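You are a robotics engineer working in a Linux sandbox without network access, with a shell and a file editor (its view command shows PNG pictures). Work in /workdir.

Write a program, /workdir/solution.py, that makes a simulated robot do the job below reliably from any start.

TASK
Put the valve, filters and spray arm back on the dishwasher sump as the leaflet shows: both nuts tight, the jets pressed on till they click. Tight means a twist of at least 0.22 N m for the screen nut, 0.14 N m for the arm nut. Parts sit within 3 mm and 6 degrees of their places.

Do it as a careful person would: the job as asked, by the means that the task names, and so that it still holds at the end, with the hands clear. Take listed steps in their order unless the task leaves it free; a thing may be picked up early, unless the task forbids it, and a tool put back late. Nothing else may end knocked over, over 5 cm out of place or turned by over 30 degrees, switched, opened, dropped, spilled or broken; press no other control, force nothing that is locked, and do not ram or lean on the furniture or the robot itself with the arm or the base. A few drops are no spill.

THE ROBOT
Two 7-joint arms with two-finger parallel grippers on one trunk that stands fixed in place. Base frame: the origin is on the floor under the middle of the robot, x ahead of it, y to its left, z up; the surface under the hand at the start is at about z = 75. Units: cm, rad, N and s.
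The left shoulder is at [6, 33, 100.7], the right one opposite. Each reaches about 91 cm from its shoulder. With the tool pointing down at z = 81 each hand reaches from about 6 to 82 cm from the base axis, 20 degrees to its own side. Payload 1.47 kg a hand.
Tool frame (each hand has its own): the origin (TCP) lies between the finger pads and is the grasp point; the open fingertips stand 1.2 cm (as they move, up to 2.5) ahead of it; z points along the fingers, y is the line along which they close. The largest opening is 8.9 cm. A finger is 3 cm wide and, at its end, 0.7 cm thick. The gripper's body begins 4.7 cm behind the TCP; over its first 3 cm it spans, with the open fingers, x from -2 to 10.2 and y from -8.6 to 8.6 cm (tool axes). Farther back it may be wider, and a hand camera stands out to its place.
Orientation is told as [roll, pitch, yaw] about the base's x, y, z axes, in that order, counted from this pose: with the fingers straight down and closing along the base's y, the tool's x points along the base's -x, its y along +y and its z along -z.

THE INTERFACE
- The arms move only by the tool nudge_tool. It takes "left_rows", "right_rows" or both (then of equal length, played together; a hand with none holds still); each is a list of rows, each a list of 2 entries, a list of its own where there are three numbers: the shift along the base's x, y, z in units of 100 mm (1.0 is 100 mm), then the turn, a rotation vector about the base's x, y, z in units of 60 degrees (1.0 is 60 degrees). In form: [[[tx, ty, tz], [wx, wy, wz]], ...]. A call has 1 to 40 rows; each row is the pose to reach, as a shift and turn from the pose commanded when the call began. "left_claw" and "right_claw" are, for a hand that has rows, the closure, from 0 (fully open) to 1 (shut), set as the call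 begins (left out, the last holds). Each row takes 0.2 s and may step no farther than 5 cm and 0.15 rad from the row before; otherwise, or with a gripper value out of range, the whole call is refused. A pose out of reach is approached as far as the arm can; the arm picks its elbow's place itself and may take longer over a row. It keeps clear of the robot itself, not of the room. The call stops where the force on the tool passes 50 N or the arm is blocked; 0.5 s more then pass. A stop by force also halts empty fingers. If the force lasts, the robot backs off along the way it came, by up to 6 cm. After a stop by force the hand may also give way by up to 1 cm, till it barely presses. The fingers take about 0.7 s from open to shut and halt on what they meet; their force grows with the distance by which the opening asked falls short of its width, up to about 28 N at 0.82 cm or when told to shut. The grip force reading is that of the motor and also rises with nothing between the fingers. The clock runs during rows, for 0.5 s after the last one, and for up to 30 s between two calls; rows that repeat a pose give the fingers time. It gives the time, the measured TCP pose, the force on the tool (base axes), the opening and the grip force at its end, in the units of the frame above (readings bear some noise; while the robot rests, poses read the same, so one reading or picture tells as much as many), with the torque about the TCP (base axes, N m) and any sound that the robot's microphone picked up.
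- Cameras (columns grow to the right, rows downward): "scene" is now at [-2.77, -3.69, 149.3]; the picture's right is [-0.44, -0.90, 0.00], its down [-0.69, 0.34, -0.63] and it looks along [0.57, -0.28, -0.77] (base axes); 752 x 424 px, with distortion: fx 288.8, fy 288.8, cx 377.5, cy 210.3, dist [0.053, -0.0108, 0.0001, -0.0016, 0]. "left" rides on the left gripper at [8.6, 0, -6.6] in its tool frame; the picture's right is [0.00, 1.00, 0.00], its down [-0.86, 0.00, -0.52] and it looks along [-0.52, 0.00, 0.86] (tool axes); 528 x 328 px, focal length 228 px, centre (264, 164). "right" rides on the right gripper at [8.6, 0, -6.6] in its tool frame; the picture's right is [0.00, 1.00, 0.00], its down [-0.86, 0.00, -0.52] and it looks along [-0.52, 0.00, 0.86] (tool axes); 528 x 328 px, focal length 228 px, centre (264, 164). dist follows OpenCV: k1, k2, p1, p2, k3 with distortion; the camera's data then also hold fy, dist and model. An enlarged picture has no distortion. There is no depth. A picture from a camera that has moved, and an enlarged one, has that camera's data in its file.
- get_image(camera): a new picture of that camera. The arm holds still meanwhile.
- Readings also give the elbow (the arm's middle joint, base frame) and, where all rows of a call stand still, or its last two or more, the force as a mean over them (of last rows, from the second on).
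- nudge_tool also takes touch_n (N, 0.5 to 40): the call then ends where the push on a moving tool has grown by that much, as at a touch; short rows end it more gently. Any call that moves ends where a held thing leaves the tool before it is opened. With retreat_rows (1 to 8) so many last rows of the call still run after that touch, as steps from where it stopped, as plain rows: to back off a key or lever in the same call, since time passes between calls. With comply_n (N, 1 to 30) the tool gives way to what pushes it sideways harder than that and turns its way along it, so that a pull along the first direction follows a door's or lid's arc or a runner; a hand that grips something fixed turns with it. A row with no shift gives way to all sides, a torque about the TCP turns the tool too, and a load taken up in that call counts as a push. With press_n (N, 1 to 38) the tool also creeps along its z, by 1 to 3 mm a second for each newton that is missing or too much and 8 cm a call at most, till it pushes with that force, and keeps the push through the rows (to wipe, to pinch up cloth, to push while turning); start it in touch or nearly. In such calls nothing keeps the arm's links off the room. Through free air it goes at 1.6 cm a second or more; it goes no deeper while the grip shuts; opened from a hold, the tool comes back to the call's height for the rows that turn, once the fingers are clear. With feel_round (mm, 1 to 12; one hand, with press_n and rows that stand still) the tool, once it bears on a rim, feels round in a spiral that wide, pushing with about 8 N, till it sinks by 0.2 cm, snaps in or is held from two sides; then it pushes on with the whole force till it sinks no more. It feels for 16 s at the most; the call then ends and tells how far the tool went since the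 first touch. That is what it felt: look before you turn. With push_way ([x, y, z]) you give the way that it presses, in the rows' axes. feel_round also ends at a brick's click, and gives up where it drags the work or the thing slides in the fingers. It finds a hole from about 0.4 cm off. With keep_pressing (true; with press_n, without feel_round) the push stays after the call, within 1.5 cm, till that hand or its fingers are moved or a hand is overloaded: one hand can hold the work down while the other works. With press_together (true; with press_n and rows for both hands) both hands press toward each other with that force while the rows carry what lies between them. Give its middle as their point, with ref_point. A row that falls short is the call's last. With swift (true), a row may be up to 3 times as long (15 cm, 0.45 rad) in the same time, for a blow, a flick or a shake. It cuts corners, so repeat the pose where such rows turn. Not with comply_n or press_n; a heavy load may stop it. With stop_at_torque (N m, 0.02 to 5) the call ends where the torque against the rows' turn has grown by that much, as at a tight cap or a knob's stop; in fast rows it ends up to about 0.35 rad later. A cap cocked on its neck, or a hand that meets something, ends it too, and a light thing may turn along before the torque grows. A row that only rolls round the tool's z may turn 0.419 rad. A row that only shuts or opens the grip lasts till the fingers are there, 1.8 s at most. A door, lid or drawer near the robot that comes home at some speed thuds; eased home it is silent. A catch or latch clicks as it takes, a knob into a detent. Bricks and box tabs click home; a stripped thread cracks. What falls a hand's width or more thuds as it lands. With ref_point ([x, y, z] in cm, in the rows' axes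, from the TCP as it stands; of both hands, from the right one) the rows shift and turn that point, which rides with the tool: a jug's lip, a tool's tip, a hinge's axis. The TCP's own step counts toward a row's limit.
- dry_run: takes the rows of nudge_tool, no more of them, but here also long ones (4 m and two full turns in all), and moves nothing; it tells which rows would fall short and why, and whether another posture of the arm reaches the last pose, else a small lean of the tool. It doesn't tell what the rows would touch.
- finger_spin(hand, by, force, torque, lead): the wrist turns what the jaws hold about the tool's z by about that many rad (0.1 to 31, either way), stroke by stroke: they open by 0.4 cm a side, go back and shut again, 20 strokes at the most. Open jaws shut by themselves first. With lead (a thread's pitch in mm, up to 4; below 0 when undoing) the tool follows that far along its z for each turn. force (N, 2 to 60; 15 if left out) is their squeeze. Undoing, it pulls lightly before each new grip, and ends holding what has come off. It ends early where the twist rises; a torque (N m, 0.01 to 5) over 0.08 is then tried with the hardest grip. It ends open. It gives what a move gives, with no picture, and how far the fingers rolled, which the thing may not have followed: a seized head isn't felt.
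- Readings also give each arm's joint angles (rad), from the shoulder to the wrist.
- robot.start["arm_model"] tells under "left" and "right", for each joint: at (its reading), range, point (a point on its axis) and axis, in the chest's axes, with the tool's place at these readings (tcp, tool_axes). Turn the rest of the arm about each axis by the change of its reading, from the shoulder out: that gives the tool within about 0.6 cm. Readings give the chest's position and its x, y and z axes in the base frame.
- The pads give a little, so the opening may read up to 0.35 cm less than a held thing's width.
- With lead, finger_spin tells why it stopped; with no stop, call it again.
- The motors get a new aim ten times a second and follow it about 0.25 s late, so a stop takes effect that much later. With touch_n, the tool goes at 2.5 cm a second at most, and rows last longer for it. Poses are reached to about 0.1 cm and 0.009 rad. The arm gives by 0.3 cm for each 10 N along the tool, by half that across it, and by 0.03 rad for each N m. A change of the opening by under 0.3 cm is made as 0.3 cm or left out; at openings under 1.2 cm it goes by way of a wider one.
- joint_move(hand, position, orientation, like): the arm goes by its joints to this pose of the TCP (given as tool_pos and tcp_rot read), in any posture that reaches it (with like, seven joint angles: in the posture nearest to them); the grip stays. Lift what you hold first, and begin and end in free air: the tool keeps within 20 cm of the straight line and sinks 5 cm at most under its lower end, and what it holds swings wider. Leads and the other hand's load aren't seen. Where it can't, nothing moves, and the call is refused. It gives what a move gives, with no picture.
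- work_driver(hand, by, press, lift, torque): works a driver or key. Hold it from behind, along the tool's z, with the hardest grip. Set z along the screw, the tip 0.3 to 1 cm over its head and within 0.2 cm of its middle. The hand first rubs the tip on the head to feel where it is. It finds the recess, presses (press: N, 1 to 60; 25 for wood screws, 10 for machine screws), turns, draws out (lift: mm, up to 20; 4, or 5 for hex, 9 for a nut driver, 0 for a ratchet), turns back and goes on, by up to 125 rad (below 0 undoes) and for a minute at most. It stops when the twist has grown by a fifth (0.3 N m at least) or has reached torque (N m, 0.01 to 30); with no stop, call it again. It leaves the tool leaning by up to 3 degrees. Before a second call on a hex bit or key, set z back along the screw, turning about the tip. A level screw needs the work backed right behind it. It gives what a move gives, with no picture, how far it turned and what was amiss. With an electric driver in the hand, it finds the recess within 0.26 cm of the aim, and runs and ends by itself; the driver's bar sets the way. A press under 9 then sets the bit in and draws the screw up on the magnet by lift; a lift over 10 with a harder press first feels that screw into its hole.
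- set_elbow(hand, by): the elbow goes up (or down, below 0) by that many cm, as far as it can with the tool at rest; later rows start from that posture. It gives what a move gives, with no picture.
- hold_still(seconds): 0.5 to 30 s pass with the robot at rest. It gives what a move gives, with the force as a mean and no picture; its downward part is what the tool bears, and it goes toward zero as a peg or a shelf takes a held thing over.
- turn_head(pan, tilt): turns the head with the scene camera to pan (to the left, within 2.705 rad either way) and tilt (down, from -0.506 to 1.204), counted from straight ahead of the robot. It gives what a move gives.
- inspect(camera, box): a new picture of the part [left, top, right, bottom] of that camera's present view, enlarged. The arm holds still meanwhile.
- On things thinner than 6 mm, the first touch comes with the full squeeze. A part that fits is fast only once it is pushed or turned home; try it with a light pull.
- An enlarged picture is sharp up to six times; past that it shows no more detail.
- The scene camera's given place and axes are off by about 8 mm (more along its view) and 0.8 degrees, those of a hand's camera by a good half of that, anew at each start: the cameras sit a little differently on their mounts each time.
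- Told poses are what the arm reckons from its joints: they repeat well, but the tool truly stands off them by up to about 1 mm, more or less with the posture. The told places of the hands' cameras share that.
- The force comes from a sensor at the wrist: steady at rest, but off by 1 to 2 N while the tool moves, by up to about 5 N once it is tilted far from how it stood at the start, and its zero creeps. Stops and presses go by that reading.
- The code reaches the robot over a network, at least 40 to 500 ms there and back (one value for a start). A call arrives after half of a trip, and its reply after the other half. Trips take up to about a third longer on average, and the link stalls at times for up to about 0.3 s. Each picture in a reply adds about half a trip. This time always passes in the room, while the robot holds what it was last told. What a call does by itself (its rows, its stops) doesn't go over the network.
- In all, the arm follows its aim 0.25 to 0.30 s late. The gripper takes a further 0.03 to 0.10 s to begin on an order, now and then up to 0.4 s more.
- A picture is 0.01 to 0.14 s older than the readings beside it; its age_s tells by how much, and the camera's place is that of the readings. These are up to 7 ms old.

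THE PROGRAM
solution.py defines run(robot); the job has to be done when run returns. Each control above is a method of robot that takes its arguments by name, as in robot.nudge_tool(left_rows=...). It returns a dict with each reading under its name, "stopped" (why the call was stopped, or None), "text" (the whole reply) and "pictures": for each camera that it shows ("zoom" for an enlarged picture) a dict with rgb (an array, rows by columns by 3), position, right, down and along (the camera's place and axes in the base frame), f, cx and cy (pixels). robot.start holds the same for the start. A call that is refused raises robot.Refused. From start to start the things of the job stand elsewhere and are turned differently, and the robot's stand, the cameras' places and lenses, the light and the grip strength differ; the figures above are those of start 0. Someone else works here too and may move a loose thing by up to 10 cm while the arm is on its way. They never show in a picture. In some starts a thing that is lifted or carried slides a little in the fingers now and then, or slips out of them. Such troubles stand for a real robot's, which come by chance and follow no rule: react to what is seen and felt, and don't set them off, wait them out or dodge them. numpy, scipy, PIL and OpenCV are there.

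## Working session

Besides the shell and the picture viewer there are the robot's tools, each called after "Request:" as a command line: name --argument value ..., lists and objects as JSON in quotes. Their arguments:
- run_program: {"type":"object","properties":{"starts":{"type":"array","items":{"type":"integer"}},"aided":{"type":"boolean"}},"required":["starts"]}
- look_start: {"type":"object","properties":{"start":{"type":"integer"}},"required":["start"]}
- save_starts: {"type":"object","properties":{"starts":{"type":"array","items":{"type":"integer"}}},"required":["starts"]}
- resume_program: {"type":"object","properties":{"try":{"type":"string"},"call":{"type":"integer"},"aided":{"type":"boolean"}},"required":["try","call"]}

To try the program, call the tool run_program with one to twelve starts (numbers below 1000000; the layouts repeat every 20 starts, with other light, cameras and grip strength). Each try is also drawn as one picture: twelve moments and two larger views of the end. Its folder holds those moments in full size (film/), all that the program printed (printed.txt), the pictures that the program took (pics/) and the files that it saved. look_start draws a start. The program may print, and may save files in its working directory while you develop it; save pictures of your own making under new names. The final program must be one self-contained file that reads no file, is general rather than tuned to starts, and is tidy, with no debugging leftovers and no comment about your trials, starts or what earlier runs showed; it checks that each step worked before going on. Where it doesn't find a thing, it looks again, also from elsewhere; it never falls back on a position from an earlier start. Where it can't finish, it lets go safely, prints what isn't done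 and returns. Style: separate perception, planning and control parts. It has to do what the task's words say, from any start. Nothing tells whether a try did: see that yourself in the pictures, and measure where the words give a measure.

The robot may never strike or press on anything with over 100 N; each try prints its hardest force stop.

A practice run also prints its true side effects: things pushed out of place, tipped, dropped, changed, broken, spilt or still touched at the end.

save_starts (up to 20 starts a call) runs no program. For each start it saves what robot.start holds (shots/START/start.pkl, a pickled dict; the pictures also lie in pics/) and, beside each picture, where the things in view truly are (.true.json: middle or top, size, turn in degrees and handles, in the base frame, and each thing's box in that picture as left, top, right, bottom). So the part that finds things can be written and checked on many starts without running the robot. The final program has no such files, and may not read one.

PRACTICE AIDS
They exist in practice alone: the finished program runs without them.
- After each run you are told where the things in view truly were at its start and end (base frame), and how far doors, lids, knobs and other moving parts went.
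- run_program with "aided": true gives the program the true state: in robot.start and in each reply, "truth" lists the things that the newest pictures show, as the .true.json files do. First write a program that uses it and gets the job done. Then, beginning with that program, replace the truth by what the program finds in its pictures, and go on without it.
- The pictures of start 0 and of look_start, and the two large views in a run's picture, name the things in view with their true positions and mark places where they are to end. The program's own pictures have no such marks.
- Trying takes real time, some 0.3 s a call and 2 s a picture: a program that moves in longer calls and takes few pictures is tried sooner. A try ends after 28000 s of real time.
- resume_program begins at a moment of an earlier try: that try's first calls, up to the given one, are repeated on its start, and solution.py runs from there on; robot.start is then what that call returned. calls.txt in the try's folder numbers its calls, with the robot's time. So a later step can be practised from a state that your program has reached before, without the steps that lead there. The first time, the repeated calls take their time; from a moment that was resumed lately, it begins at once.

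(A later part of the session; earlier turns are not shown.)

```bash
cd /workdir && cat src/00_head* src/10_models* src/20_views*
```

```text
"""Reassemble a dishwasher sump: valve, screen, screen nut, filters, rings, spray arm, arm nut, jets.

The right hand does the work and its camera does the looking. Lengths are in cm, angles in rad,
and a pose is a 4 x 4 matrix. The file has five parts: models, perception, planning, control, the job.
"""
from dataclasses import dataclass, field, replace
from functools import cached_property, lru_cache
from itertools import islice

import cv2
import numpy as np
from scipy.optimize import least_squares
from scipy.spatial.transform import Rotation


# ======================================================================================
# Models: poses, the shapes of the things and the shape of the hand
# ======================================================================================

TABLE = 75.0
UP = np.array([0.0, 0.0, 1.0])
DEG = np.pi / 180


def pose(position=(0, 0, 0), turn=(0, 0, 0)):
    """The pose with that position and that rotation (a rotation vector or a matrix)."""
    turn = np.asarray(turn, float)
    result = np.eye(4)
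    result[:3, :3] = turn if turn.ndim == 2 else cv2.Rodrigues(turn)[0]
    result[:3, 3] = position
    return result


def level(x, y, z, yaw=0.0):
    return pose((x, y, z), (0, 0, yaw))


def inverse(frame):
    return pose(-frame[:3, 3] @ frame[:3, :3], frame[:3, :3].T)


def apply(frame, points):
    return np.asarray(points, float) @ frame[:3, :3].T + frame[:3, 3]


def shifted(frame, shift):
    return pose(shift) @ frame


def turned(frame, turn, pivot):
    return pose(pivot, turn) @ pose(-np.asarray(pivot, float)) @ frame


def turn_between(first, second):
    """The rotation vector, in base axes, that leads from the first pose to the second."""
    return Rotation.from_matrix(second[:3, :3] @ first[:3, :3].T).as_rotvec()


def yaw_of(frame):
    return np.arctan2(frame[1, 0], frame[0, 0])


def tilt_of(frame):
    return np.arccos(np.clip(frame[2, 2], -1, 1))


def wrap(angle, period=2 * np.pi):
    return (angle + period / 2) % period - period / 2


def length(vector):
    return float(np.linalg.norm(vector))


def polygon_distance(corners, u, v):
    """Signed distance of the points (u, v) from a polygon; below zero inside it."""
    nearest = np.full(u.shape, np.inf)
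    inside = np.zeros(u.shape, bool)
    for (u0, v0), (u1, v1) in zip(corners, np.roll(corners, -1, axis=0)):
        du, dv, pu, pv = u1 - u0, v1 - v0, u - u0, v - v0
        share = np.clip((pu * du + pv * dv) / (du * du + dv * dv), 0, 1)
        nearest = np.minimum(nearest, (pu - share * du) ** 2 + (pv - share * dv) ** 2)
        if dv:
            inside ^= ((v0 > v) != (v1 > v)) & (pu < pv * du / dv)
    return np.where(inside, -1, 1) * np.sqrt(nearest)


def line_edge(start, end, spacing):
    """Points along a line, each followed by the line's direction."""
    start, span = np.asarray(start, float), np.subtract(end, start)
    count = max(1, round(length(span) / spacing))
    points = start + (np.arange(count)[:, None] + 0.5) / count * span
    return np.hstack([points, np.tile(span / length(span), (count, 1))])


def circle_edge(x, y, z, radius, flutes=0.0):
    """Points along a level circle, each followed by its direction; flutes is the depth of twelve grooves."""
    count = 96 if flutes else int(np.clip(36 * radius, 20, 72))
    angle = (np.arange(count) + 0.5) * 2 * np.pi / count
    flat = radius * (1 - flutes * np.sin(6 * angle) ** 2) * np.exp(1j * angle)
    way = np.roll(flat, -1) - np.roll(flat, 1)
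    way /= abs(way)
    return np.column_stack([x + flat.real, y + flat.imag, 0 * angle + z, way.real, way.imag, 0 * angle])


class Lathe:
    """A solid turned about an upright axis; its profile lists (radius, height) or (radius, height, flutes)."""

    def __init__(self, profile, x=0.0, y=0.0, hollow=False):
        self.profile = np.array([(*corner, 0)[:3] for corner in profile], float)
        self.x, self.y, self.hollow = x, y, hollow
        self.section = np.column_stack([self.profile[:, 0] * (1 - self.profile[:, 2] / 2), self.profile[:, 1]])
        self.section[self.section[:, 0] == 0, 0] = -self.section[:, 0].max()

    def distance(self, points):
        return polygon_distance(self.section, np.hypot(points[..., 0] - self.x, points[..., 1] - self.y), points[..., 2])

    def edges(self):
        return [circle_edge(self.x, self.y, z, radius, flutes) for radius, z, flutes in self.profile if radius]

    def flanks(self, eye):
        """The straight lines where the smooth outer walls turn away from the eye."""
        lines = []
        toward = complex(eye[0] - self.x, eye[1] - self.y)
        for (r0, z0, flutes), (r1, z1, _) in zip(self.profile, self.profile[1:]):
            if self.hollow or flutes or z1 - z0 < 0.3:
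                continue
            cosine = (r0 + (r1 - r0) * (eye[2] - z0) / (z1 - z0)) / abs(toward)
            for side in (-1, 1) if abs(cosine) < 1 else ():
                way = toward / abs(toward) * np.exp(1j * side * np.arccos(cosine))
                ends = [(self.x + r * way.real, self.y + r * way.imag, z) for r, z in ((r0, z0), (r1, z1))]
                lines.append(line_edge(*ends, 0.15))
        return lines


class Slab:
    """A polygon drawn up from one height to another."""

    hollow = False

    def __init__(self, corners, bottom, top, spacing=0.4, drawn=True):
        self.corners, self.bottom, self.top = np.array(corners, float), bottom, top
        self.spacing, self.drawn = spacing, drawn

    def distance(self, points):
        side = polygon_distance(self.corners, points[..., 0], points[..., 1])
        end = np.maximum(self.bottom - points[..., 2], points[..., 2] - self.top)
        return np.hypot(np.maximum(side, 0), np.maximum(end, 0)) + np.minimum(np.maximum(side, end), 0)

    def edges(self):
        sides = zip(self.corners, np.roll(self.corners, -1, axis=0)) if self.drawn else ()
        return [line_edge((*start, self.top), (*end, self.top), self.spacing) for start, end in sides]

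    def flanks(self, eye):
        return []


class Prism(Slab):
    """A polygon in y and z, drawn along x."""

    def distance(self, points):
        return super().distance(points[..., [1, 2, 0]])


def rectangle(x0, x1, y0, y1, corner=0.0, facets=4):
    """The corners of a rectangle, rounded off by straight facets if corner is above zero."""
    angles = np.linspace(0, np.pi / 2, facets + 1) if corner else np.zeros(1)
    middles = [(x1 - corner, y1 - corner), (x0 + corner, y1 - corner), (x0 + corner, y0 + corner), (x1 - corner, y0 + corner)]
    return [(x + corner * np.cos(angle + i * np.pi / 2), y + corner * np.sin(angle + i * np.pi / 2))
            for i, (x, y) in enumerate(middles) for angle in angles]


def bore(radius, bottom, top, chamfer, x=0.0, y=0.0):
    """A hole with a chamfered mouth."""
    mouth = radius + chamfer
    return Lathe([(0, bottom), (radius, bottom), (radius, top - chamfer), (mouth, top), (mouth, top + 0.2), (0, top + 0.2)],
                 x, y, hollow=True)


class Shape:
    """A rigid thing, made of solids added and hollows cut in turn, with the edges that a camera sees on it.

    colour is (hue in degrees, saturation); period is the turn after which it looks the same, zero if it is round.
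    """

    def __init__(self, name, pieces, marks=(), colour=(35, 0.14), period=0.0):
        self.name, self.pieces, self.period = name, pieces, period
        self.tint = colour[1] * np.exp(1j * colour[0] * DEG)
        edges = np.vstack([edge for piece in pieces for edge in piece.edges()] + list(marks))
        self.edges = edges[abs(self.distance(edges[:, :3])) < 0.1]
        self.height = self.edges[:, 2].max()
        self.radius = np.hypot(self.edges[:, 0], self.edges[:, 1]).max()
        self.bounds = np.array([(-self.radius, -self.radius, min(0, self.edges[:, 2].min() - 0.6)),
                                (self.radius, self.radius, self.height)])

    @cached_property
    def core(self):
        """Points inside it: whatever its pose, a picture shows its colour there."""
        low, high = self.edges[:, :3].min(0) * (1, 1, 0), self.edges[:, :3].max(0)
        points = np.random.default_rng(0).uniform(low, high, (4000, 3))
        return points[self.distance(points) < -0.1][:24]

    def distance(self, points):
        result = np.full(points.shape[:-1], np.inf)
        for piece in self.pieces:
            own = piece.distance(points)
            result = np.maximum(result, -own) if piece.hollow else np.minimum(result, own)
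        return result

    def outline(self, eye):
        return np.vstack([self.edges] + [line for piece in self.pieces for line in piece.flanks(eye)])

    def blocks(self, points, eye):
        """Which of the points it hides from the eye."""
        span = np.linalg.norm(eye - points, axis=1)
        ways = (eye - points) / span[:, None]
        walls = (self.bounds[:, None] - points) / (ways + 1e-9)
        enter, leave = np.maximum(walls.min(0).max(1), 0.05), np.minimum(walls.max(0).min(1), span)
        crossing = enter < leave
        steps = enter[crossing, None] + (leave - enter)[crossing, None] * np.linspace(0, 1, 40) ** 1.5
        crossing[crossing] = (self.distance(points[crossing, None] + steps[..., None] * ways[crossing, None]) < -0.02).any(1)
        return crossing


# The sump's origin is on the table under its post; x points to the end with the valve.
DECK, POST_TOP = 6.15, 12.8
WELL, VALVE_HOLE = (-8.75, 0.0), (5.5, 3.2)
SUMP = Shape("sump", [
    Slab(rectangle(-14.47, 9.45, -7.47, 7.47, 3.97), 0, DECK),
    bore(2.935, 1.68, DECK, 0.125, *WELL),
    bore(1.035, 3.55, DECK, 0.125, *VALVE_HOLE),
    Lathe([(0, DECK), (1.4, DECK), (1.4, 7.78), (1.31, 7.87), (1, 7.87), (1, POST_TOP - 0.09), (0.91, POST_TOP), (0, POST_TOP)]),
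    Slab(rectangle(-2.8, 2.8, -11.8, -7.0), 0, 5.6, drawn=False),
    Slab(rectangle(-9.8, -7.2, -10.5, -7.0), 0, 4.0, drawn=False)], period=2 * np.pi)

# The leaflet leans back on a stand; its origin is in the middle of its lower edge.
LEAFLET_CORNERS = [(-21, 0, 0.2), (21, 0, 0.2), (21, -15, 26.45), (-21, -15, 26.45)]
LEAFLET = Shape("leaflet", [Prism([(0, 0), (0, 0.2), (-15, 26.45), (-19.2, 0)], -21, 21, drawn=False)],
                [line_edge(LEAFLET_CORNERS[i - 1], LEAFLET_CORNERS[i], 0.6) for i in range(4)], (36, 0.22), 2 * np.pi)

# Each part's origin is in the middle of its underside; the screen's is in the hole for the post.
TAB, PEG, PEG_TOP = 6.05, 12.8, 2.3
VALVE = Shape("valve", [Lathe([(0, 0), (0.85, 0), (0.99, 0.15), (0.99, 2.41), (0.85, 2.56), (0, 2.56)])], colour=(4, 0.65))
SCREEN = Shape("screen", [
    Slab(rectangle(-13.53, 8.52, -6.52, 6.52, 3.45), 0, 0.3),
    Lathe([(0, -1), (1.44, -1), (1.44, 0.3), (0, 0.6)], hollow=True),
    Lathe([(0, -1), (3.0, -1), (3.0, 0.3), (0, 0.6)], *WELL, hollow=True),
    Slab(rectangle(TAB - 0.6, TAB + 0.6, -2.15, 2.15), 0.2, 1.85, spacing=0.2)], period=2 * np.pi)
SCREEN_NUT = Shape("screen nut", [Lathe([(1.45, 0, 0.06), (2.5, 0, 0.06), (2.5, 1.8, 0.06), (1.45, 1.8, 0.06)])],
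                  colour=(28, 0.52), period=np.pi / 6)
FINE_FILTER = Shape("fine filter", [
    Lathe([(0, 0), (2.75, 0), (2.9, 0.15), (2.9, 4.45), (2.9, 5.6), (2.51, 5.6), (2.42, 5.51), (2.42, 0.77), (0, 0.77)])])
COARSE_FILTER = Shape("coarse filter", [
    Lathe([(0, 0), (2.3, 0), (2.4, 0.1), (2.4, 4.77), (2.04, 4.77), (2.04, 0.34), (0, 0.34)]),
    Slab(rectangle(-2.2, 2.2, -0.38, 0.38), 4.6, 5.97, spacing=0.12)], colour=(-137, 0.46), period=np.pi)
RING = Shape("ring", [Lathe([(1.04, 0), (1.8, 0), (1.8, 0.8), (1.12, 0.8), (1.04, 0.72)])], colour=(46, 0.56))
SPRAY_ARM = Shape("spray arm", [
    Slab([(0, 2.56), (-13.95, 1.46), (-14.43, 0.98), (-14.43, -0.98), (-13.95, -1.46),
          (0, -2.56), (13.95, -1.46), (14.43, -0.98), (14.43, 0.98), (13.95, 1.46)], 0, 1.55, spacing=0.3),
    Lathe([(0, 0), (1.035, 0), (1.035, 1.58), (0, 2)], hollow=True),
    *[Lathe([(0, 1.5), (0.45, 1.6), (0.45, PEG_TOP - 0.09), (0.36, PEG_TOP), (0, PEG_TOP)], x) for x in (-PEG, PEG)]],
    marks=[circle_edge(side * x, 0, 1.6, 0.2) for side in (-1, 1) for x in (4, 7, 10)], period=np.pi)
ARM_NUT = Shape("arm nut", [Lathe([(0, 0), (1.96, 0.05, 0.04), (1.97, 1.5, 0.015), (1.59, 1.89), (0, 1.89)])], period=np.pi / 6)
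JET = Shape("jet", [Lathe([(0, 0), (1, 0), (1, 0.9), (0.4, 1.5), (0.19, 1.5), (0, 1.5)])], colour=(101, 0.42))


@dataclass(eq=False)
class Thing:
    """A shape at a pose; quality is the share of its edges that the pictures bore out."""
    shape: Shape
    pose: np.ndarray
    quality: float = 0.0

    @property
    def place(self):
        return self.pose[:3, 3]

    @property
    def middle(self):
        return apply(self.pose, (0, 0, self.shape.height / 2))

    def distance(self, points):
        return self.shape.distance(apply(inverse(self.pose), points))


def parting(first, second):
    """How far two poses of one thing lie apart, in place and in tilt, as a way in cm."""
    return length(first.place - second.place) + first.shape.radius * length(first.pose[:3, 2] - second.pose[:3, 2])


# The hand, in its tool frame.
TOOL_DOWN = np.diag([-1.0, 1.0, -1.0])
FULL_OPENING = 8.88
CAMERA_MOUNT = pose((8.6, 0, -6.6), np.array([[0, 1, 0], [-0.8555, 0, -0.5178], [-0.5178, 0, 0.8555]]).T)
PICTURE_SIZE, FOCAL = np.array([528, 328]), 227.8


def tool_pose(position, yaw=np.pi, lean=0.0):
    """The tool pointing down, then leaning about its closing axis.

    At a yaw of pi the camera is on the side away from the robot; a lean above zero lifts the camera.
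    """
    return tool_at(position, (0, lean, yaw))


def tool_angles(tool):
    """Roll, lean and yaw of a tool pose."""
    return Rotation.from_matrix(tool[:3, :3] @ TOOL_DOWN).as_euler("xyz")


def tool_at(position, angles):
    return pose(position, Rotation.from_euler("xyz", angles).as_matrix() @ TOOL_DOWN)


def fingertip(opening):
    """How far the fingertips stand ahead of the TCP."""
    return np.sqrt(5.5 ** 2 - (opening / 2 - 0.9) ** 2) - 3.0


def finger_boxes(opening):
    """The fingers as boxes (x0, x1, y0, y1, z0, z1)."""
    face, tip = opening / 2, fingertip(opening)
    one = [(-1.6, 1.6, face, face + 0.7, tip - 4.0, tip), (-1.0, 1.0, face + 0.7, face + 1.45, tip - 4.3, tip - 0.8)]
    one += [(-1.1, 1.1, face + 0.3, face + back - 2.4, tip - back - 0.6, tip - back) for back in (4.3, 4.8, 5.3, 5.8)]
    return one + [(x0, x1, -y1, -y0, z0, z1) for x0, x1, y0, y1, z0, z1 in one]


@lru_cache(maxsize=None)
def finger_shape(opening):
    return Shape("fingers", [Slab(rectangle(*box[:4]), *box[4:], spacing=1.0) for box in finger_boxes(opening)])


def box_surface(box, spacing):
    ticks = [np.linspace(low, high, int(np.ceil((high - low) / spacing)) + 1) for low, high in np.reshape(box, (3, 2))]
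    points = np.stack(np.meshgrid(*ticks), -1).reshape(-1, 3)
    return points[((points == box[::2]) | (points == box[1::2])).any(1)]


@lru_cache(maxsize=None)
def hand_surface(opening):
    """Points on the fingers, their links, the body, the camera and the wrist."""
< truncated lines 342-366 >
...                        borderMode=cv2.BORDER_REPLICATE) for step in (-3, -1, 1, 3)}
    bend = np.maximum(2 * strength - beside[-1] - beside[1], 1e-6)
    offset = (beside[1] - beside[-1]) / (2 * bend)
    ridge = np.clip(1 - abs(offset), 0, 1)
    rise = np.maximum(strength - (beside[-3] + beside[3]) / 2, 0)
    noise = 0.02 + 1.5 * np.percentile(strength, 30)
    return (ridge * rise ** 2 / (rise ** 2 + noise ** 2) * normal ** 2).astype(np.complex64)


def spread_edges(edges, width):
    """An edge map blurred so that a lone edge still scores one on its line; real and imaginary parts as two layers."""
    layers = cv2.GaussianBlur(np.dstack([edges.real, edges.imag]), (0, 0), width) * np.float32(2.5 * width)
    return layers / np.maximum(1, np.hypot(layers[..., :1], layers[..., 1:]))


def sample(image, pixels):
    grid = np.asarray(pixels, np.float32).reshape(-1, np.shape(pixels)[-2], 2)
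    return cv2.remap(image, grid, None, cv2.INTER_LINEAR).reshape(*np.shape(pixels)[:-1], -1)


class View:
    """A picture with its camera. fingers is the thing that stands in the way of a hand camera."""

    def __init__(self, picture, correction, fingers=None):
        self.rgb, self.focal, self.fingers = picture["rgb"], picture["f"], fingers
        self.centre = np.array([picture["cx"], picture["cy"]]) - 0.5
        self.told = pose(picture["position"], np.column_stack([picture[axis] for axis in ("right", "down", "along")]))
        self.camera = self.told @ correction
        self.size = np.array(self.rgb.shape[1::-1])
        self.dark = np.percentile(self.rgb.max(2), 25) + 8.0 if self.focal < 1.2 * FOCAL else 16.0
        self._edges, self._spread = None, {}

    @property
    def eye(self):
        return self.camera[:3, 3]

    def project(self, points):
        local = apply(inverse(self.camera), points)
        return self.centre + self.focal * local[..., :2] / np.maximum(local[..., 2:], 0.1)

    def shows(self, points, margin=2):
        pixels = self.project(points)
        return ((pixels > margin) & (pixels < self.size - 1 - margin)).all(-1)

    def on_plane(self, pixels, z):
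        flat = (np.asarray(pixels, float) - self.centre) / self.focal
        rays = np.concatenate([flat, np.ones_like(flat[..., :1])], -1) @ self.camera[:3, :3].T
        return self.eye + rays * (z - self.eye[2]) / rays[..., 2:]

    def scale(self, point):
        """Pixels to a cm at that point."""
        return self.focal / length(point - self.eye)

    def edge_field(self, width):
        """The edges, blurred to about that many pixels."""
        step = round(2 * np.log2(np.clip(width, 1, 24)))
        if self._edges is None:
            self._edges = edge_map(self.rgb)
        if step not in self._spread:
            self._spread[step] = spread_edges(self._edges, 2 ** (step / 2))
        return self._spread[step]

    def hidden(self, points, things):
        """Which of the points lie behind one of the things or behind the fingers."""
        blocked = np.zeros(len(points), bool)
        for thing in filter(None, [*things, self.fingers]):
            frame = inverse(thing.pose)
            blocked[~blocked] = thing.shape.blocks(apply(frame, points[~blocked]), apply(frame, self.eye))
        return blocked

    def clear_share(self, thing, others):
        """The share of the thing that lies in the picture with nothing else before it."""
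        core = apply(thing.pose, thing.shape.core)
        return (self.shows(core) & ~self.hidden(core, others)).mean()

    def visible_edges(self, thing, others=()):
        """The edges of the thing that this view shows, in the thing's own frame."""
        edges = thing.shape.outline(apply(inverse(thing.pose), self.eye))
        edges = edges[self.shows(apply(thing.pose, edges[:, :3]))]
        return edges[~self.hidden(apply(thing.pose, edges[:, :3]), [thing, *others])]

    def colour_support(self, shape, points):
        """For each point, how well the picture shows the shape's colour there: from 0 to 1."""
        rgb = sample(self.rgb, self.project(points)) + 8.0
        tint = rgb @ np.exp(2j * np.pi * np.arange(3) / 3) / rgb.max(-1)
        bright = np.clip(2.5 * (rgb.max(-1) / self.dark - 1), 0, 1)
        return np.exp(-abs(tint - shape.tint) ** 2 / 0.09) * bright * self.shows(points)

    def edge_support(self, edges, poses, width):
        """For each pose and each edge point, how well the picture bears it out: from -1 to 1."""
        frames = (inverse(self.camera) @ poses).astype(np.float32)
        points = edges[:, :3].astype(np.float32) @ frames[:, :3, :3].transpose(0, 2, 1) + frames[:, None, :3, 3]
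        ways = edges[:, 3:].astype(np.float32) @ frames[:, :3, :3].transpose(0, 2, 1)
        flat = points[..., :2] / np.maximum(points[..., 2:], 0.1)
        du, dv = np.moveaxis(ways[..., :2] - flat * ways[..., 2:], -1, 0)
        found = sample(self.edge_field(width), self.centre + self.focal * flat)
        return (found[..., 0] * (dv * dv - du * du) - found[..., 1] * 2 * du * dv) / (du * du + dv * dv + 1e-9)


def fit(thing, views, play, others=(), axes=None, pivot=None):
    """The thing at the pose that suits the views best.

    play is how far it may be off: three shifts and three turns about the pivot, along the given axes.
    Poses are drawn at random, and the best ones of each round give the spread of the next, on ever sharper edges.
    """
    play = np.asarray(play, float)
    free = np.nonzero(play)[0]
    frame = pose(thing.middle if pivot is None else pivot, np.eye(3) if axes is None else axes)
    local = inverse(frame) @ thing.pose
    scales = [view.scale(thing.middle) for view in views]
    random = np.random.default_rng(0)

    def poses(shares):
        offsets = np.zeros((len(shares), 6))
        offsets[:, free] = shares * play[free]
        moves = np.tile(np.eye(4), (len(shares), 1, 1))
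        moves[:, :3, :3], moves[:, :3, 3] = Rotation.from_rotvec(offsets[:, 3:]).as_matrix(), offsets[:, :3]
        return frame @ moves @ local

    def edges_at(shares):
        return [view.visible_edges(Thing(thing.shape, poses(shares[None])[0]), others) for view in views]

    def support(shares, edges, width, most=400):
        stride = 1 + sum(map(len, edges)) // most
        found = [view.edge_support(seen[::stride], poses(shares), width * scale)
                 for view, seen, scale in zip(views, edges, scales) if len(seen)]
        return np.hstack(found).mean(1) if found else np.zeros(len(shares))

    def merit(shares, edges, width, most=400):
        return support(shares, edges, width, most) - 0.02 * (shares ** 2).sum(1)

    def settle(mean, spread, edges, widths):
        for width in widths:
            shares = mean + random.standard_normal((240, len(free))) @ spread
            shares[0] = mean
            best = shares[np.argsort(-merit(shares, edges, width))[:24]]
            spread = np.linalg.cholesky(1.3 * (best - mean).T @ (best - mean) / len(best) + 0.1 * spread.T @ spread).T
            mean = best.mean(0)
        return mean, spread

    travel = play[free] * np.where(free < 3, 1, min(thing.shape.radius, 10))
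    fine = max(0.015, 1 / max(scales))
    coarse = float(np.clip(travel.max() / 6, max(0.08, fine), 0.45))
    cell = np.minimum(coarse / travel, 0.5)
    edges = edges_at(np.zeros(len(free)))
    shares = random.uniform(-1, 1, (int(np.clip(2 * np.prod(1 / cell), 300, 6000)), len(free)))
    shares = shares[np.argsort(-merit(shares, edges, coarse, 160))]
    results = []
    while len(results) < 3 and len(shares):
        mean, spread = settle(shares[0], np.diag(cell), edges, np.geomspace(coarse, max(fine, coarse / 2), 3))
        seen = edges_at(mean)
        mean, spread = settle(mean, 1.5 * spread, seen, np.geomspace(max(fine, coarse / 2), fine, 5))
        results.append((merit(mean[None], seen, 1.5 * fine)[0], mean, spread, seen))
        shares = shares[(abs(shares - shares[0]) > 2 * cell).any(1)]
    _, mean, spread, seen = max(results, key=lambda result: result[0])
    mean, _ = settle(mean, spread, seen, [fine] * 3)
    enough = min(1, sum(map(len, seen)) / 30)
    return Thing(thing.shape, poses(mean[None])[0], enough * float(support(mean[None], seen, 1.5 * fine)[0]))


def recognise(thing, views, play, others, **frame):
    """As fit, but the quality also takes in whether the thing has its colour."""
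    found = fit(thing, views, play, others, **frame)
    core = apply(found.pose, thing.shape.core)
    shown = [(view, core[view.shows(core) & ~view.hidden(core, others)]) for view in views]
    colours = [view.colour_support(thing.shape, points).mean() for view, points in shown if len(points) > 2]
    return replace(found, quality=found.quality * np.sqrt(max(colours, default=1.0)))


def likely_poses(shape, rest, views, others, area, spacing):
    """Poses on the table, in the attitude rest, where the views hint at the shape; the likeliest come first."""
    edges = shape.outline(apply(inverse(rest), (0.1, 0.1, 40)))
    overhead = edges[:, None, :3] + np.array([0.4, 1.0])[:, None] * rest[2, :3]
    edges = edges[(shape.distance(overhead) > 0.1).all(1)]
    edges = edges[np.linspace(0, len(edges) - 1, 64).astype(int)]
    x, y = np.meshgrid(np.arange(*area[:2], spacing), np.arange(*area[2:], spacing))
    places = np.column_stack([x.ravel(), y.ravel(), np.full(x.size, TABLE)])
    for other in others:
        places = places[other.distance(places + 0.15 * UP) > 0]
    period = 2 * np.pi if tilt_of(rest) % np.pi > 0.1 else shape.period
    turns = int(np.ceil(period * min(shape.radius, 12) / spacing)) if period > 1 else 1
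    poses = np.array([level(0, 0, 0, period * k / turns) @ rest for k in range(turns)])[:, None].repeat(len(places), 1)
    poses[..., :3, 3] += places
    poses = poses.reshape(-1, 4, 4)
    scores = np.zeros(len(poses))
    for view in views:
        shown = np.nonzero(view.shows(poses[:, :3, 3]))[0]
        width = 0.5 * spacing * view.focal / (view.eye[2] - TABLE)
        for part in np.split(shown, range(4000, len(shown), 4000)) if len(shown) else ():
            core = shape.core @ poses[part, :3, :3].transpose(0, 2, 1) + poses[part, None, :3, 3]
            colour = view.colour_support(shape, core).mean(1)
            part, colour = part[colour > 0.25], colour[colour > 0.25]
            if len(part):
                scores[part] += colour * np.maximum(view.edge_support(edges, poses[part], width).mean(1), 0) ** 3
    while len(scores) and scores.max() > 0.0005:
        best = poses[scores.argmax()]
        scores[abs((poses - best)[:, :2] @ np.array([shape.radius / 2, 0, shape.height, 1])).max(1) < 3 * spacing] = 0
        yield best


def best_views(thing, views, others):
    """The views in the order of how clear and how large they show the thing."""
    return sorted(views, key=lambda view: -view.clear_share(thing, others) ** 2 * view.scale(thing.middle))


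def search(shape, views, others, area=WORK_AREA, rest=np.eye(4)):
    """The thing of that shape that the views show best in the area (x0, x1, y0, y1) of the table, or None."""
    spacing = float(np.clip(shape.radius / 5, 0.3, 1.1))
    turn = 0 if not (shape.period or tilt_of(rest) % np.pi > 0.1) else max(2 * spacing / shape.radius, 0.12)
    guesses = (Thing(shape, guess) for guess in islice(likely_poses(shape, rest, views, others, area, spacing), 40))
    best = Thing(shape, rest)
    for guess in islice((guess for guess in guesses if any(view.clear_share(guess, others) > 0.5 for view in views)), 6):
        for view in best_views(guess, views, others)[:2]:
            found = recognise(guess, [view], [2 * spacing, 2 * spacing, 0, 0, 0, turn], others)
            found.quality *= view.clear_share(found, others)
            apart = all(other.distance(apply(found.pose, shape.core)).min() > 0 for other in others)
            if apart and found.quality > best.quality:
                best = found
        if best.quality > SURE:
            break
    return best if best.quality > SEEN else None


def calibrate(sightings):
    """How the hand camera truly sits on its mount, and where the sump stands, from (view, fitted sump) pairs.

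    Returns the correction of the camera's told pose, the sump, and the worst misfit in cm.
    """
    marks = np.array([(0, 0, POST_TOP), (0, 0, DECK), (*WELL, DECK), (*VALVE_HOLE, DECK), (-4, -6, DECK), (-4, 6, DECK)])
    seen = []
    for view, sump in sightings:
        points = apply(sump.pose, marks)
        seen.append((view.told, marks[view.shows(points)], apply(inverse(view.camera), points[view.shows(points)])))
    first = level(*sightings[0][1].place[:2], TABLE, yaw_of(sightings[0][1].pose))

    def misfits(values):
        correction, sump = pose(values[:3], values[3:6]), first @ level(*values[6:])
        gaps = [apply(inverse(told @ correction) @ sump, own) for told, own, _ in seen]
        return np.vstack([local * measured[:, 2:] / local[:, 2:] - measured + 0.2 * (local - measured)
                          for local, (_, _, measured) in zip(gaps, seen)])

    doubt = np.array([0.04] * 3 + [2.0] * 3 + [0, 0, 1.0, 0])
    values = least_squares(lambda values: np.r_[misfits(values).ravel(), doubt * values], np.zeros(10),
                           loss="soft_l1", f_scale=0.05).x
    return pose(values[:3], values[3:6]), Thing(SUMP, first @ level(*values[6:])), abs(misfits(values)).max()


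class Scene:
    """The things found so far, and for each seated part the thing that carries it."""

    def __init__(self):
        self.things, self.carriers, self.decoys, self.standing_places = [], {}, [], []

    def add(self, thing):
        self.things.append(thing)
        self.standing_places.append(thing.place[:2])

    def remove(self, thing):
        self.things.remove(thing)
        self.carriers.pop(thing, None)

    def one(self, shape):
        return next((thing for thing in self.things if thing.shape is shape), None)

    def loose(self, shape):
        return next((thing for thing in self.things if thing.shape is shape and thing not in self.carriers), None)

    def count(self, shape):
        return sum(thing.shape is shape for thing in self.things)

    def on_their_own(self):
        """The parts that lie on the table."""
        return [thing for thing in self.things if thing.shape not in (SUMP, LEAFLET) and thing not in self.carriers
                and thing.middle[2] < TABLE + 4]

    def besides(self, *things):
        return [thing for thing in self.things if thing not in things]

    def move(self, thing, new_pose):
        for rider, carrier in self.carriers.items():
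            if carrier is thing:
                self.move(rider, new_pose @ inverse(thing.pose) @ rider.pose)
        thing.pose = new_pose

    def on_table(self, points):
        """Which points lie between the places where things were seen to stand."""
        hull = cv2.convexHull(np.float32(self.standing_places))[:, 0].astype(float)
        return polygon_distance(hull, points[:, 0], points[:, 1]) < 0
```

```bash
cd /workdir && sed -n 322,332p src/10_models.py; sed -n 1,20p src/20_views.py; cat src/30_arm.py src/35_plan.py src/40_control.py
```

```text
    return points[((points == box[::2]) | (points == box[1::2])).any(1)]


@lru_cache(maxsize=None)
def hand_surface(opening):
    """Points on the fingers, their links, the body, the camera and the wrist."""
    face, knuckle = opening / 2, fingertip(opening) - 5.9
    body = [(-1.5, 1.5, face, face + 4.2, -8.0, knuckle), (-1.5, 1.5, -face - 4.2, -face, -8.0, knuckle),
            (-2.0, 3.5, -5.1, 5.1, -12.0, -4.7), (-5.7, -2.5, -3.5, 3.5, -12.0, -8.3), (3.5, 11.2, -2.6, 2.6, -11.0, -5.5)]
    return np.vstack([box_surface(box, 1.0) for box in finger_boxes(opening)] + [box_surface(box, 1.8) for box in body]
                     + [box_surface((-4.5, 4.5, -4.5, 4.5, -28.0, -12.0), 3.0)])

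# ======================================================================================
# Perception: pictures, and fitting the models' edges to them
# ======================================================================================

OPPONENT = np.float32([[1 / 3, 1 / 3, 1 / 3], [0.9, -0.9, 0], [0.4, 0.4, -0.8]])
WORK_AREA = (15, 105, -80, 10)
SEEN, CLEAR, SURE = 0.25, 0.35, 0.5


def edge_map(rgb):
    """Thin edges as complex numbers: the size tells how sure an edge is, the angle is twice that of its normal."""
    tones = cv2.GaussianBlur(np.sqrt(rgb.astype(np.float32) + 6) @ OPPONENT.T, (0, 0), 1.2)
    gx, gy = (cv2.Scharr(tones, cv2.CV_32F, *order) / 32 for order in ((1, 0), (0, 1)))
    tensor = (gx * gx - gy * gy).sum(2) + 2j * (gx * gy).sum(2)
    strength = np.sqrt(abs(tensor))
    normal = np.sqrt(tensor) / np.maximum(strength, 1e-6)
    rows, columns = np.indices(strength.shape, np.float32)
    beside = {step: cv2.remap(strength, columns + step * normal.real, rows + step * normal.imag, cv2.INTER_LINEAR,
                              borderMode=cv2.BORDER_REPLICATE) for step in (-3, -1, 1, 3)}

# ======================================================================================
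# Planning: postures, room for the hand, grasps and routes
# ======================================================================================

LOOK_HEIGHT = 6.5
TRAVEL_GAP = 2.0
TRAVEL_FLOOR = TABLE + 6.5   # clears any loose part, wherever it may have been moved


class ArmModel:
    """Forward and inverse kinematics of the right arm."""

    def __init__(self, start):
        model = start["arm_model"]["right"]
        chest = pose(start["chest position"], np.array(start["chest axes"]).T)
        self.home = np.array(model["at"])
        self.limits = np.array(model["range"]) + np.outer([0.04] * 6 + [0.4], (1, -1))
        self.points = apply(chest, model["point"])
        self.axes = np.array(model["axis"]) @ chest[:3, :3].T
        self.axes /= np.linalg.norm(self.axes, axis=1, keepdims=True)
        self.tool = chest @ pose(model["tcp"], Rotation.from_matrix(np.array(model["tool_axes"]).T).as_matrix())

    def forward(self, joints):
        """The tool's pose, and a point and the direction of each joint's axis."""
        frame, points, axes = np.eye(4), [], []
        for point, axis, angle in zip(self.points, self.axes, joints - self.home):
            points.append(apply(frame, point))
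            axes.append(frame[:3, :3] @ axis)
            frame = frame @ turned(np.eye(4), axis * angle, point)
        return frame @ self.tool, np.array(points), np.array(axes)

    def heading(self, tool):
        return np.arctan2(*(tool[1::-1, 3] - self.points[0, 1::-1]))

    def unwound_angles(self, tool):
        """The tool's angles, with the yaw counted the way round that the wrist can turn."""
        roll, lean, yaw = tool_angles(tool)
        return roll, lean, self.heading(tool) + (yaw - self.heading(tool)) % (2 * np.pi)

    def posture(self, goal):
        """Joint angles that reach the goal with the elbow up and off the joints' limits, or None."""
        heading = self.heading(goal)
        joints = np.array([heading, 0.4, 0, 1.3, 0, 1.0, wrap(np.pi + heading - tool_angles(goal)[2])])
        for _ in range(60):
            tool, points, axes = self.forward(joints)
            error = np.r_[goal[:3, 3] - tool[:3, 3], 20 * cv2.Rodrigues(goal[:3, :3] @ tool[:3, :3].T)[0].ravel()]
            jacobian = np.vstack([np.cross(axes, tool[:3, 3] - points).T, 20 * axes.T])
            solver = jacobian.T @ np.linalg.inv(jacobian @ jacobian.T + (0.05 + 0.3 * length(error)) * np.eye(6))
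            unswivel = -0.5 * joints * (np.arange(7) == 2)
            step = solver @ error + unswivel - solver @ jacobian @ unswivel
            joints = np.clip(joints + step / max(1, abs(step).max() / 0.4), *self.limits.T)
            if length(error) < 0.02 and abs(step).max() < 0.005:
                return joints
        return None


@dataclass(frozen=True)
class Hold:
    """A way to hold a part: its width between the pads, and the heights of the fingertips and of the gripped wall's top.

    The pads meet the part at x along it. yaw turns the closing line from the part's y; None means any way round.
    """
    width: float
    tips: float
    top: float
    x: float = 0.0
    yaw: float = None


HOLDS = {VALVE: [Hold(2.0, 1.2, 2.4)],
         SCREEN: [Hold(4.3, 0.5, 1.85, TAB, 0.0), Hold(1.2, 0.5, 1.85, TAB, np.pi / 2)],
         SCREEN_NUT: [Hold(4.95, 0.4, 1.8)],
         FINE_FILTER: [Hold(5.8, 3.9, 5.6)],
         COARSE_FILTER: [Hold(0.76, 4.95, 5.97, 0.0, 0.0)],
         RING: [Hold(3.6, 0.15, 0.8)],
         SPRAY_ARM: [Hold(5.2, 0.55, 1.55, 0.0, 0.0)],
         ARM_NUT: [Hold(3.95, 0.3, 1.5)],
         JET: [Hold(2.0, 0.3, 0.9)]}
SPIN_HOLDS = {SCREEN_NUT: Hold(4.95, 0.9, 1.8), ARM_NUT: Hold(3.95, 0.3, 1.5)}
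END_HOLDS = [Hold(*size, side * PEG, yaw) for side in (-1, 1) for *size, yaw in ((3.35, 0.5, 1.55, 0.0), (0.9, 1.75, 2.3, np.pi / 2))]
ALL_ROUND = np.arange(24) * 15 * DEG
LEANS = np.r_[0, 8, -8, 15, -15, -22, 20:60:2.5] * DEG


@dataclass
class Grasp:
    """Where the tool goes, how wide the part is there, and how far the fingers open around it."""
    tool: np.ndarray
    width: float
    opening: float


def pad_pose(hold, part, yaw, lean):
    """The tool pose that lays the pads on the part with their lowest corner at the hold's height."""
    tool = tool_pose((0, 0, 0), yaw, lean)
    x, z = np.meshgrid(np.linspace(-1.6, 1.6, 17), fingertip(hold.width) - np.linspace(0, 3, 16))
    pad = apply(tool, np.column_stack([x.ravel(), 0 * x.ravel(), z.ravel()]))
    lowest = pad[:, 2].min()
    touch = pad[pad[:, 2] < lowest + hold.top - hold.tips].mean(0)
    return shifted(tool, apply(part.pose, (hold.x, 0, hold.tips)) - (*touch[:2], lowest))


class Planner:
    """Chooses grasps, set-down poses and routes among the things of a scene."""

    def __init__(self, arm, scene):
        self.arm, self.scene = arm, scene

    def gaps(self, points, skip=(), table=True):
        """How far each point is from the nearest thing; anything over 3 cm counts as 3."""
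        gaps = np.minimum(points[:, 2] - TABLE, 3.0) if table else np.full(len(points), 3.0)
        for thing in self.scene.things:
            if thing not in skip:
                local = apply(inverse(thing.pose), points)
                near = (np.hypot(local[:, 0], local[:, 1]) < thing.shape.radius + 3) & (local[:, 2] < thing.shape.height + 3)
                if near.any():
                    gaps[near] = np.minimum(gaps[near], thing.shape.distance(local[near]))
        return gaps

    def room(self, tool, opening, skip=(), table=True):
        """The hand's gap to the things, as a share of what it needs: a hair at the fingertips, more farther back."""
        points = hand_surface(round(opening, 1))
        needed = np.clip(0.08 + 0.08 * (fingertip(opening) - points[:, 2]), 0.08, 1.0)
        return min((self.gaps(apply(tool, points) + rise * UP, skip, table) / needed).min() for rise in (0, 2, 4))

    def reaches(self, tool, rise=0.0):
        return all(self.arm.posture(shifted(tool, height * UP)) is not None for height in {0.0, rise})

    def grasps(self, part, leans=LEANS, holds=None):
        """The grasps of an upright part that the hand has room and reach for, the best first."""
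        for lean in leans:
            options = []
            for hold in holds or HOLDS[part.shape]:
                for yaw in ALL_ROUND if hold.yaw is None else yaw_of(part.pose) + hold.yaw + np.array([0, np.pi]):
                    tool = pad_pose(hold, part, yaw, lean)
                    for play in (1.6, 0.9):
                        if self.room(tool, hold.width + play) > 1:
                            room = min(self.room(tool, hold.width + play, [part], table=False), 3 * play)
                            options.append((abs(wrap(yaw - np.pi)) - 1.5 * room, Grasp(tool, hold.width, hold.width + play)))
                            break
            for _, grasp in sorted(options, key=lambda option: option[0]):
                if self.reaches(grasp.tool, LOOK_HEIGHT):
                    yield grasp

    def placing(self, part, grip, opening, seats, rise):
        """The first of the seats where the hand, holding the part like that, has room and reach; or None."""
        for seat in seats:
            tool = seat @ inverse(grip)
            if self.room(tool, opening, [part]) > 1 and self.reaches(tool, rise):
                return seat
        return None

    def turning(self, part, angle):
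        """A grasp that turns a part about its origin, and how much of the angle it can do; or None."""
        for share in (1, 1 / 2, 1 / 4):
            for grasp in self.grasps(part, leans=[0.0]):
                sweep = [turned(grasp.tool, UP * turn, part.place) for turn in np.linspace(0, share * angle, 7)]
                unbroken = abs(np.diff([self.arm.unwound_angles(tool)[2] for tool in sweep])).max() < np.pi
                if unbroken and all(self.room(tool, grasp.opening, [part]) > 1 and self.reaches(tool) for tool in sweep):
                    return grasp, share * angle
        return None

    def making_room(self, part):
        """For a spray arm that lies too near to something: a grasp of one end, and a shift that frees its hub; or None."""
        place, outline = part.pose, apply(part.pose, part.shape.edges[:, :3])
        shifts = [reach * way * place[:3, axis] for axis, reaches in ((1, np.arange(1.0, 4.1, 0.5)), (0, (4, 8, 12)))
                  for reach in reaches for way in (-1, 1)]
        for grasp in self.grasps(part, holds=END_HOLDS):
            for shift in shifts:
                shares = np.linspace(0.25, 1, 4)[:, None]
                if self.gaps(np.vstack([outline + way for way in shares * shift]), [part], table=False).min() < 0.5:
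                    continue
                part.pose = shifted(place, shift * (1 - 0.5 / length(shift)))
                freed = next(self.grasps(part, leans=[0.0]), None) is not None
                part.pose = place
                if freed and all(self.room(shifted(grasp.tool, way), grasp.opening, [part]) > 1 for way in shares * shift):
                    return grasp, shift
        return None

    def free_spots(self, part):
        """Places on the table with room around them and in easy reach, the nearest to the part first."""
        x, y = np.meshgrid(np.arange(32, 62, 2.0), np.arange(-50, -10, 2.0))
        spots = np.column_stack([x.ravel(), y.ravel(), np.full(x.size, TABLE)])
        spots = spots[self.scene.on_table(spots)]
        around = part.shape.radius * np.column_stack([np.cos(ALL_ROUND), np.sin(ALL_ROUND), 0 * ALL_ROUND])
        gaps = self.gaps((spots[:, None] + around + 0.5 * UP).reshape(-1, 3), [part], table=False).reshape(len(spots), -1).min(1)
        order = np.argsort(np.linalg.norm(spots - part.place, axis=1) - 30 * gaps)
        return spots[order[gaps[order] > 1]]

    def overlooks(self, x, y):
        """Two tool poses from which the camera looks down on that place of the table."""
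        poses = []
        for side in -5, 5:
            options = [tool_pose((x - back, y + side, TABLE + 24), np.pi, lean * DEG) for back, lean in ((0, 15), (8, 35), (18, 50))]
            poses += islice((tool for tool in options if self.room(tool, FULL_OPENING) > 1 and self.reaches(tool)), 1)
        return poses

    def route(self, start, goal, opening, part=None, grip=None):
        """Corner poses of a way from start to goal: straight as seen from above, and as low as the things allow."""
        points = hand_surface(round(opening, 1))
        if part is not None:
            points = np.vstack([points, apply(grip, part.shape.edges[::3, :3]), apply(grip, part.shape.edges[::3, :3] * (1, 1, 0))])
        ends = np.array([[*tool[:3, 3], *self.arm.unwound_angles(tool)] for tool in (start, goal)])
        count = 2 + int(length(ends[1, :3] - ends[0, :3]) / 2.5 + abs(ends[1, 3:] - ends[0, 3:]).max() / 0.15)
        poses = [tool_at(values[:3], values[3:]) for values in np.linspace(*ends, count)]
        heights = []
        for tool in poses:
            surface = apply(tool, points)
            rise = max(0.0, TRAVEL_FLOOR - surface[:, 2].min())
            while (gap := self.gaps(surface + rise * UP, [part]).min()) < TRAVEL_GAP:
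                rise += TRAVEL_GAP + 0.3 - gap
            heights.append(tool[2, 3] + rise)
        heights = np.minimum(np.maximum.accumulate(heights), np.maximum.accumulate(heights[::-1])[::-1])
        heights = np.maximum(heights, np.maximum(np.r_[heights[1:], 0], np.r_[0, heights[:-1]]))
        return [shifted(tool, (height - tool[2, 3]) * UP) for tool, height in zip(poses, heights)] + [goal]


# ======================================================================================
# Control: the hand, its camera and its guarded moves
# ======================================================================================

COMPLIANCE = 0.045   # cm that the arm gives sideways for each N


def told_pose(reply, side):
    return tool_at(reply[side + "_tool_pos"], reply[side + "_tcp_rot"])


def between(start, goal, step):
    """Poses from the start to the goal, at most step cm and one row's turn apart."""
    shift, turn = goal[:3, 3] - start[:3, 3], turn_between(start, goal)
    count = max(1, int(np.ceil(max(length(shift) / step, length(turn) / 0.13))))
    return [shifted(turned(start, turn * k / count, start[:3, 3]), shift * k / count) for k in range(1, count + 1)]


def rows_from(start, poses):
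    return [[((goal[:3, 3] - start[:3, 3]) / 10).tolist(), (turn_between(start, goal) / (60 * DEG)).tolist()] for goal in poses]


def park_left_arm(robot):
    start = told_pose(robot.start, "left")
    raised = shifted(start, max(0.0, 112 - start[2, 3]) * UP)
    robot.nudge_tool(left_rows=rows_from(start, between(start, raised, 4) + between(raised, tool_pose((35, 28, 112), 0), 4)))


class Hand:
    """The right hand. pose is where it was measured to be, aim where it was last told to be."""

    def __init__(self, robot):
        self.robot = robot
        self.arm = ArmModel(robot.start)
        self.correction, self.shut = np.eye(4), False
        self._read(robot.start)
        self.rest_force = self.force
        camera = robot.start["pictures"]["right"]
        self.mount = inverse(self.pose) @ View(camera, np.eye(4)).told

    def _read(self, reply, aim=None):
        self.reply = reply
        self.pose = told_pose(reply, "right")
        self.joints = np.array(reply["right_joint angles"])
        self.opening = reply["right_opening"]
        self.force = np.array(reply["right_ft_force"])
        arrived = aim is not None and not reply.get("stopped") and length(aim[:3, 3] - self.pose[:3, 3]) < 1.5
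        self.aim = aim if arrived else self.pose
        return arrived

    def follow(self, poses, opening=None, **options):
        """Play the poses as rows; true if the hand got to the last one."""
        if opening is not None:
            self.shut = opening == 0
            options["right_claw"] = float(np.clip(1 - opening / FULL_OPENING, 0, 1))
        for first in range(0, len(poses), 40):
            part = poses[first:first + 40]
            if not self._read(self.robot.nudge_tool(right_rows=rows_from(self.aim, part), **options), part[-1]):
                return False
        return True

    def through(self, corners, step=3.5, **options):
        legs = zip([self.aim] + corners, corners)
        return self.follow([row for start, goal in legs for row in between(start, goal, step)], **options)

    def shift(self, shift, step=2.0, **options):
        return self.through([shifted(self.aim, shift)], step, **options)

    def settle(self, goal):
        """Go to the goal nearby, in free air, and take out what the arm is then off by."""
        self.follow(between(self.aim, goal, 1.0) + [goal] * 2)
        self.aim = self.pose
        if length(goal[:3, 3] - self.pose[:3, 3]) > 0.04:
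            self.follow(between(self.aim, goal, 1.0) + [goal])
        self.rest_force = self.force

    def rise_to(self, height, step=3.0):
        if self.pose[2, 3] < height:
            self.shift((height - self.aim[2, 3]) * UP, step)

    def sink(self, height, step=0.5, touch=5.0):
        """Lower the tool to that height, ending at a touch; gives how far above it the tool stays."""
        self.shift((height - self.pose[2, 3]) * UP, step, touch_n=touch)
        return self.pose[2, 3] - height

    def set_opening(self, opening):
        self.follow([self.aim] * 4, opening)

    def yield_sideways(self):
        """With the fingers shut on something fixed, move along their closing line till it no longer pushes."""
        for _ in range(3):
            push = (self.force - self.rest_force) @ self.pose[:3, 1]
            if abs(push) < 0.5:
                break
            self.follow([shifted(self.aim, COMPLIANCE * push * self.pose[:3, 1])] * 2)

    def swing(self, goal):
        """Go to the goal by the joints, ending with the elbow up."""
        posture = self.arm.posture(goal)
        if posture is None:
            return False
        try:
            reply = self.robot.joint_move(hand="right", position=goal[:3, 3].tolist(), orientation=tool_angles(goal).tolist(),
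                                          like=posture.tolist())
        except self.robot.Refused:
            return False
        return self._read(reply, goal)

    def press(self, push, height=TABLE):
        """Work down in short steps with that force at most, giving way sideways.

        True once the tool is at the height or something snaps home; false if it bears on something that gives it no lead.
        """
        for _ in range(20):
            force = self.force - self.rest_force
            if self.pose[2, 3] < height + 0.1 or any(sound in self.reply["text"] for sound in ("heard: snap", "heard: click")):
                return True
            if force[2] > 0.85 * push and length(force[:2]) < 0.5:
                break
            step = np.array([*(COMPLIANCE * force[:2]), max(-0.2, COMPLIANCE * (force[2] - push))])
            self.follow([shifted(self.aim, step / 2)] + [shifted(self.aim, step)] * 2)
        return False

    def insert(self, height, push):
        """Lower the tool to that height, easing the held part past whatever it catches on; true if it got there."""
        for _ in range(4):
            if self.sink(height, step=0.15, touch=push) < 0.15:
                return True
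            if not self.press(push, max(height, self.pose[2, 3] - 0.6)):
                break
        return self.pose[2, 3] < height + 0.3

    def screw(self, angle, twist):
        """Turn the nut between the fingers by up to that angle; true if the twist was reached."""
        self._read(self.robot.finger_spin(hand="right", by=angle, force=15, torque=twist, lead=np.copysign(2.0, angle)))
        return "rose to the torque" in str(self.reply["stopped"])

    def look(self, points=None, margin=0.5):
        """A picture; given points, it is enlarged to show them with that many cm around them."""
        if points is None:
            picture = self.robot.get_image(camera="right")["pictures"]["right"]
        else:
            local = apply(inverse(self.pose @ self.mount @ self.correction), np.atleast_2d(points))
            depth = np.maximum(local[:, 2:], 2)
            pixels = PICTURE_SIZE / 2 + FOCAL * local[:, :2] / depth
            low = np.clip((pixels - FOCAL * margin / depth).min(0), 0, PICTURE_SIZE)
            high = np.clip((pixels + FOCAL * margin / depth).max(0), 0, PICTURE_SIZE)
            size = PICTURE_SIZE * np.clip(((high - low) / PICTURE_SIZE).max(), 1 / 6, 1)
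            corner = np.clip((low + high - size) / 2, 0, PICTURE_SIZE - size)
            picture = self.robot.inspect(camera="right", box=np.r_[corner, corner + size].tolist())["pictures"]["zoom"]
        return View(picture, self.correction, Thing(finger_shape(round(self.opening, 1)), self.pose))
```

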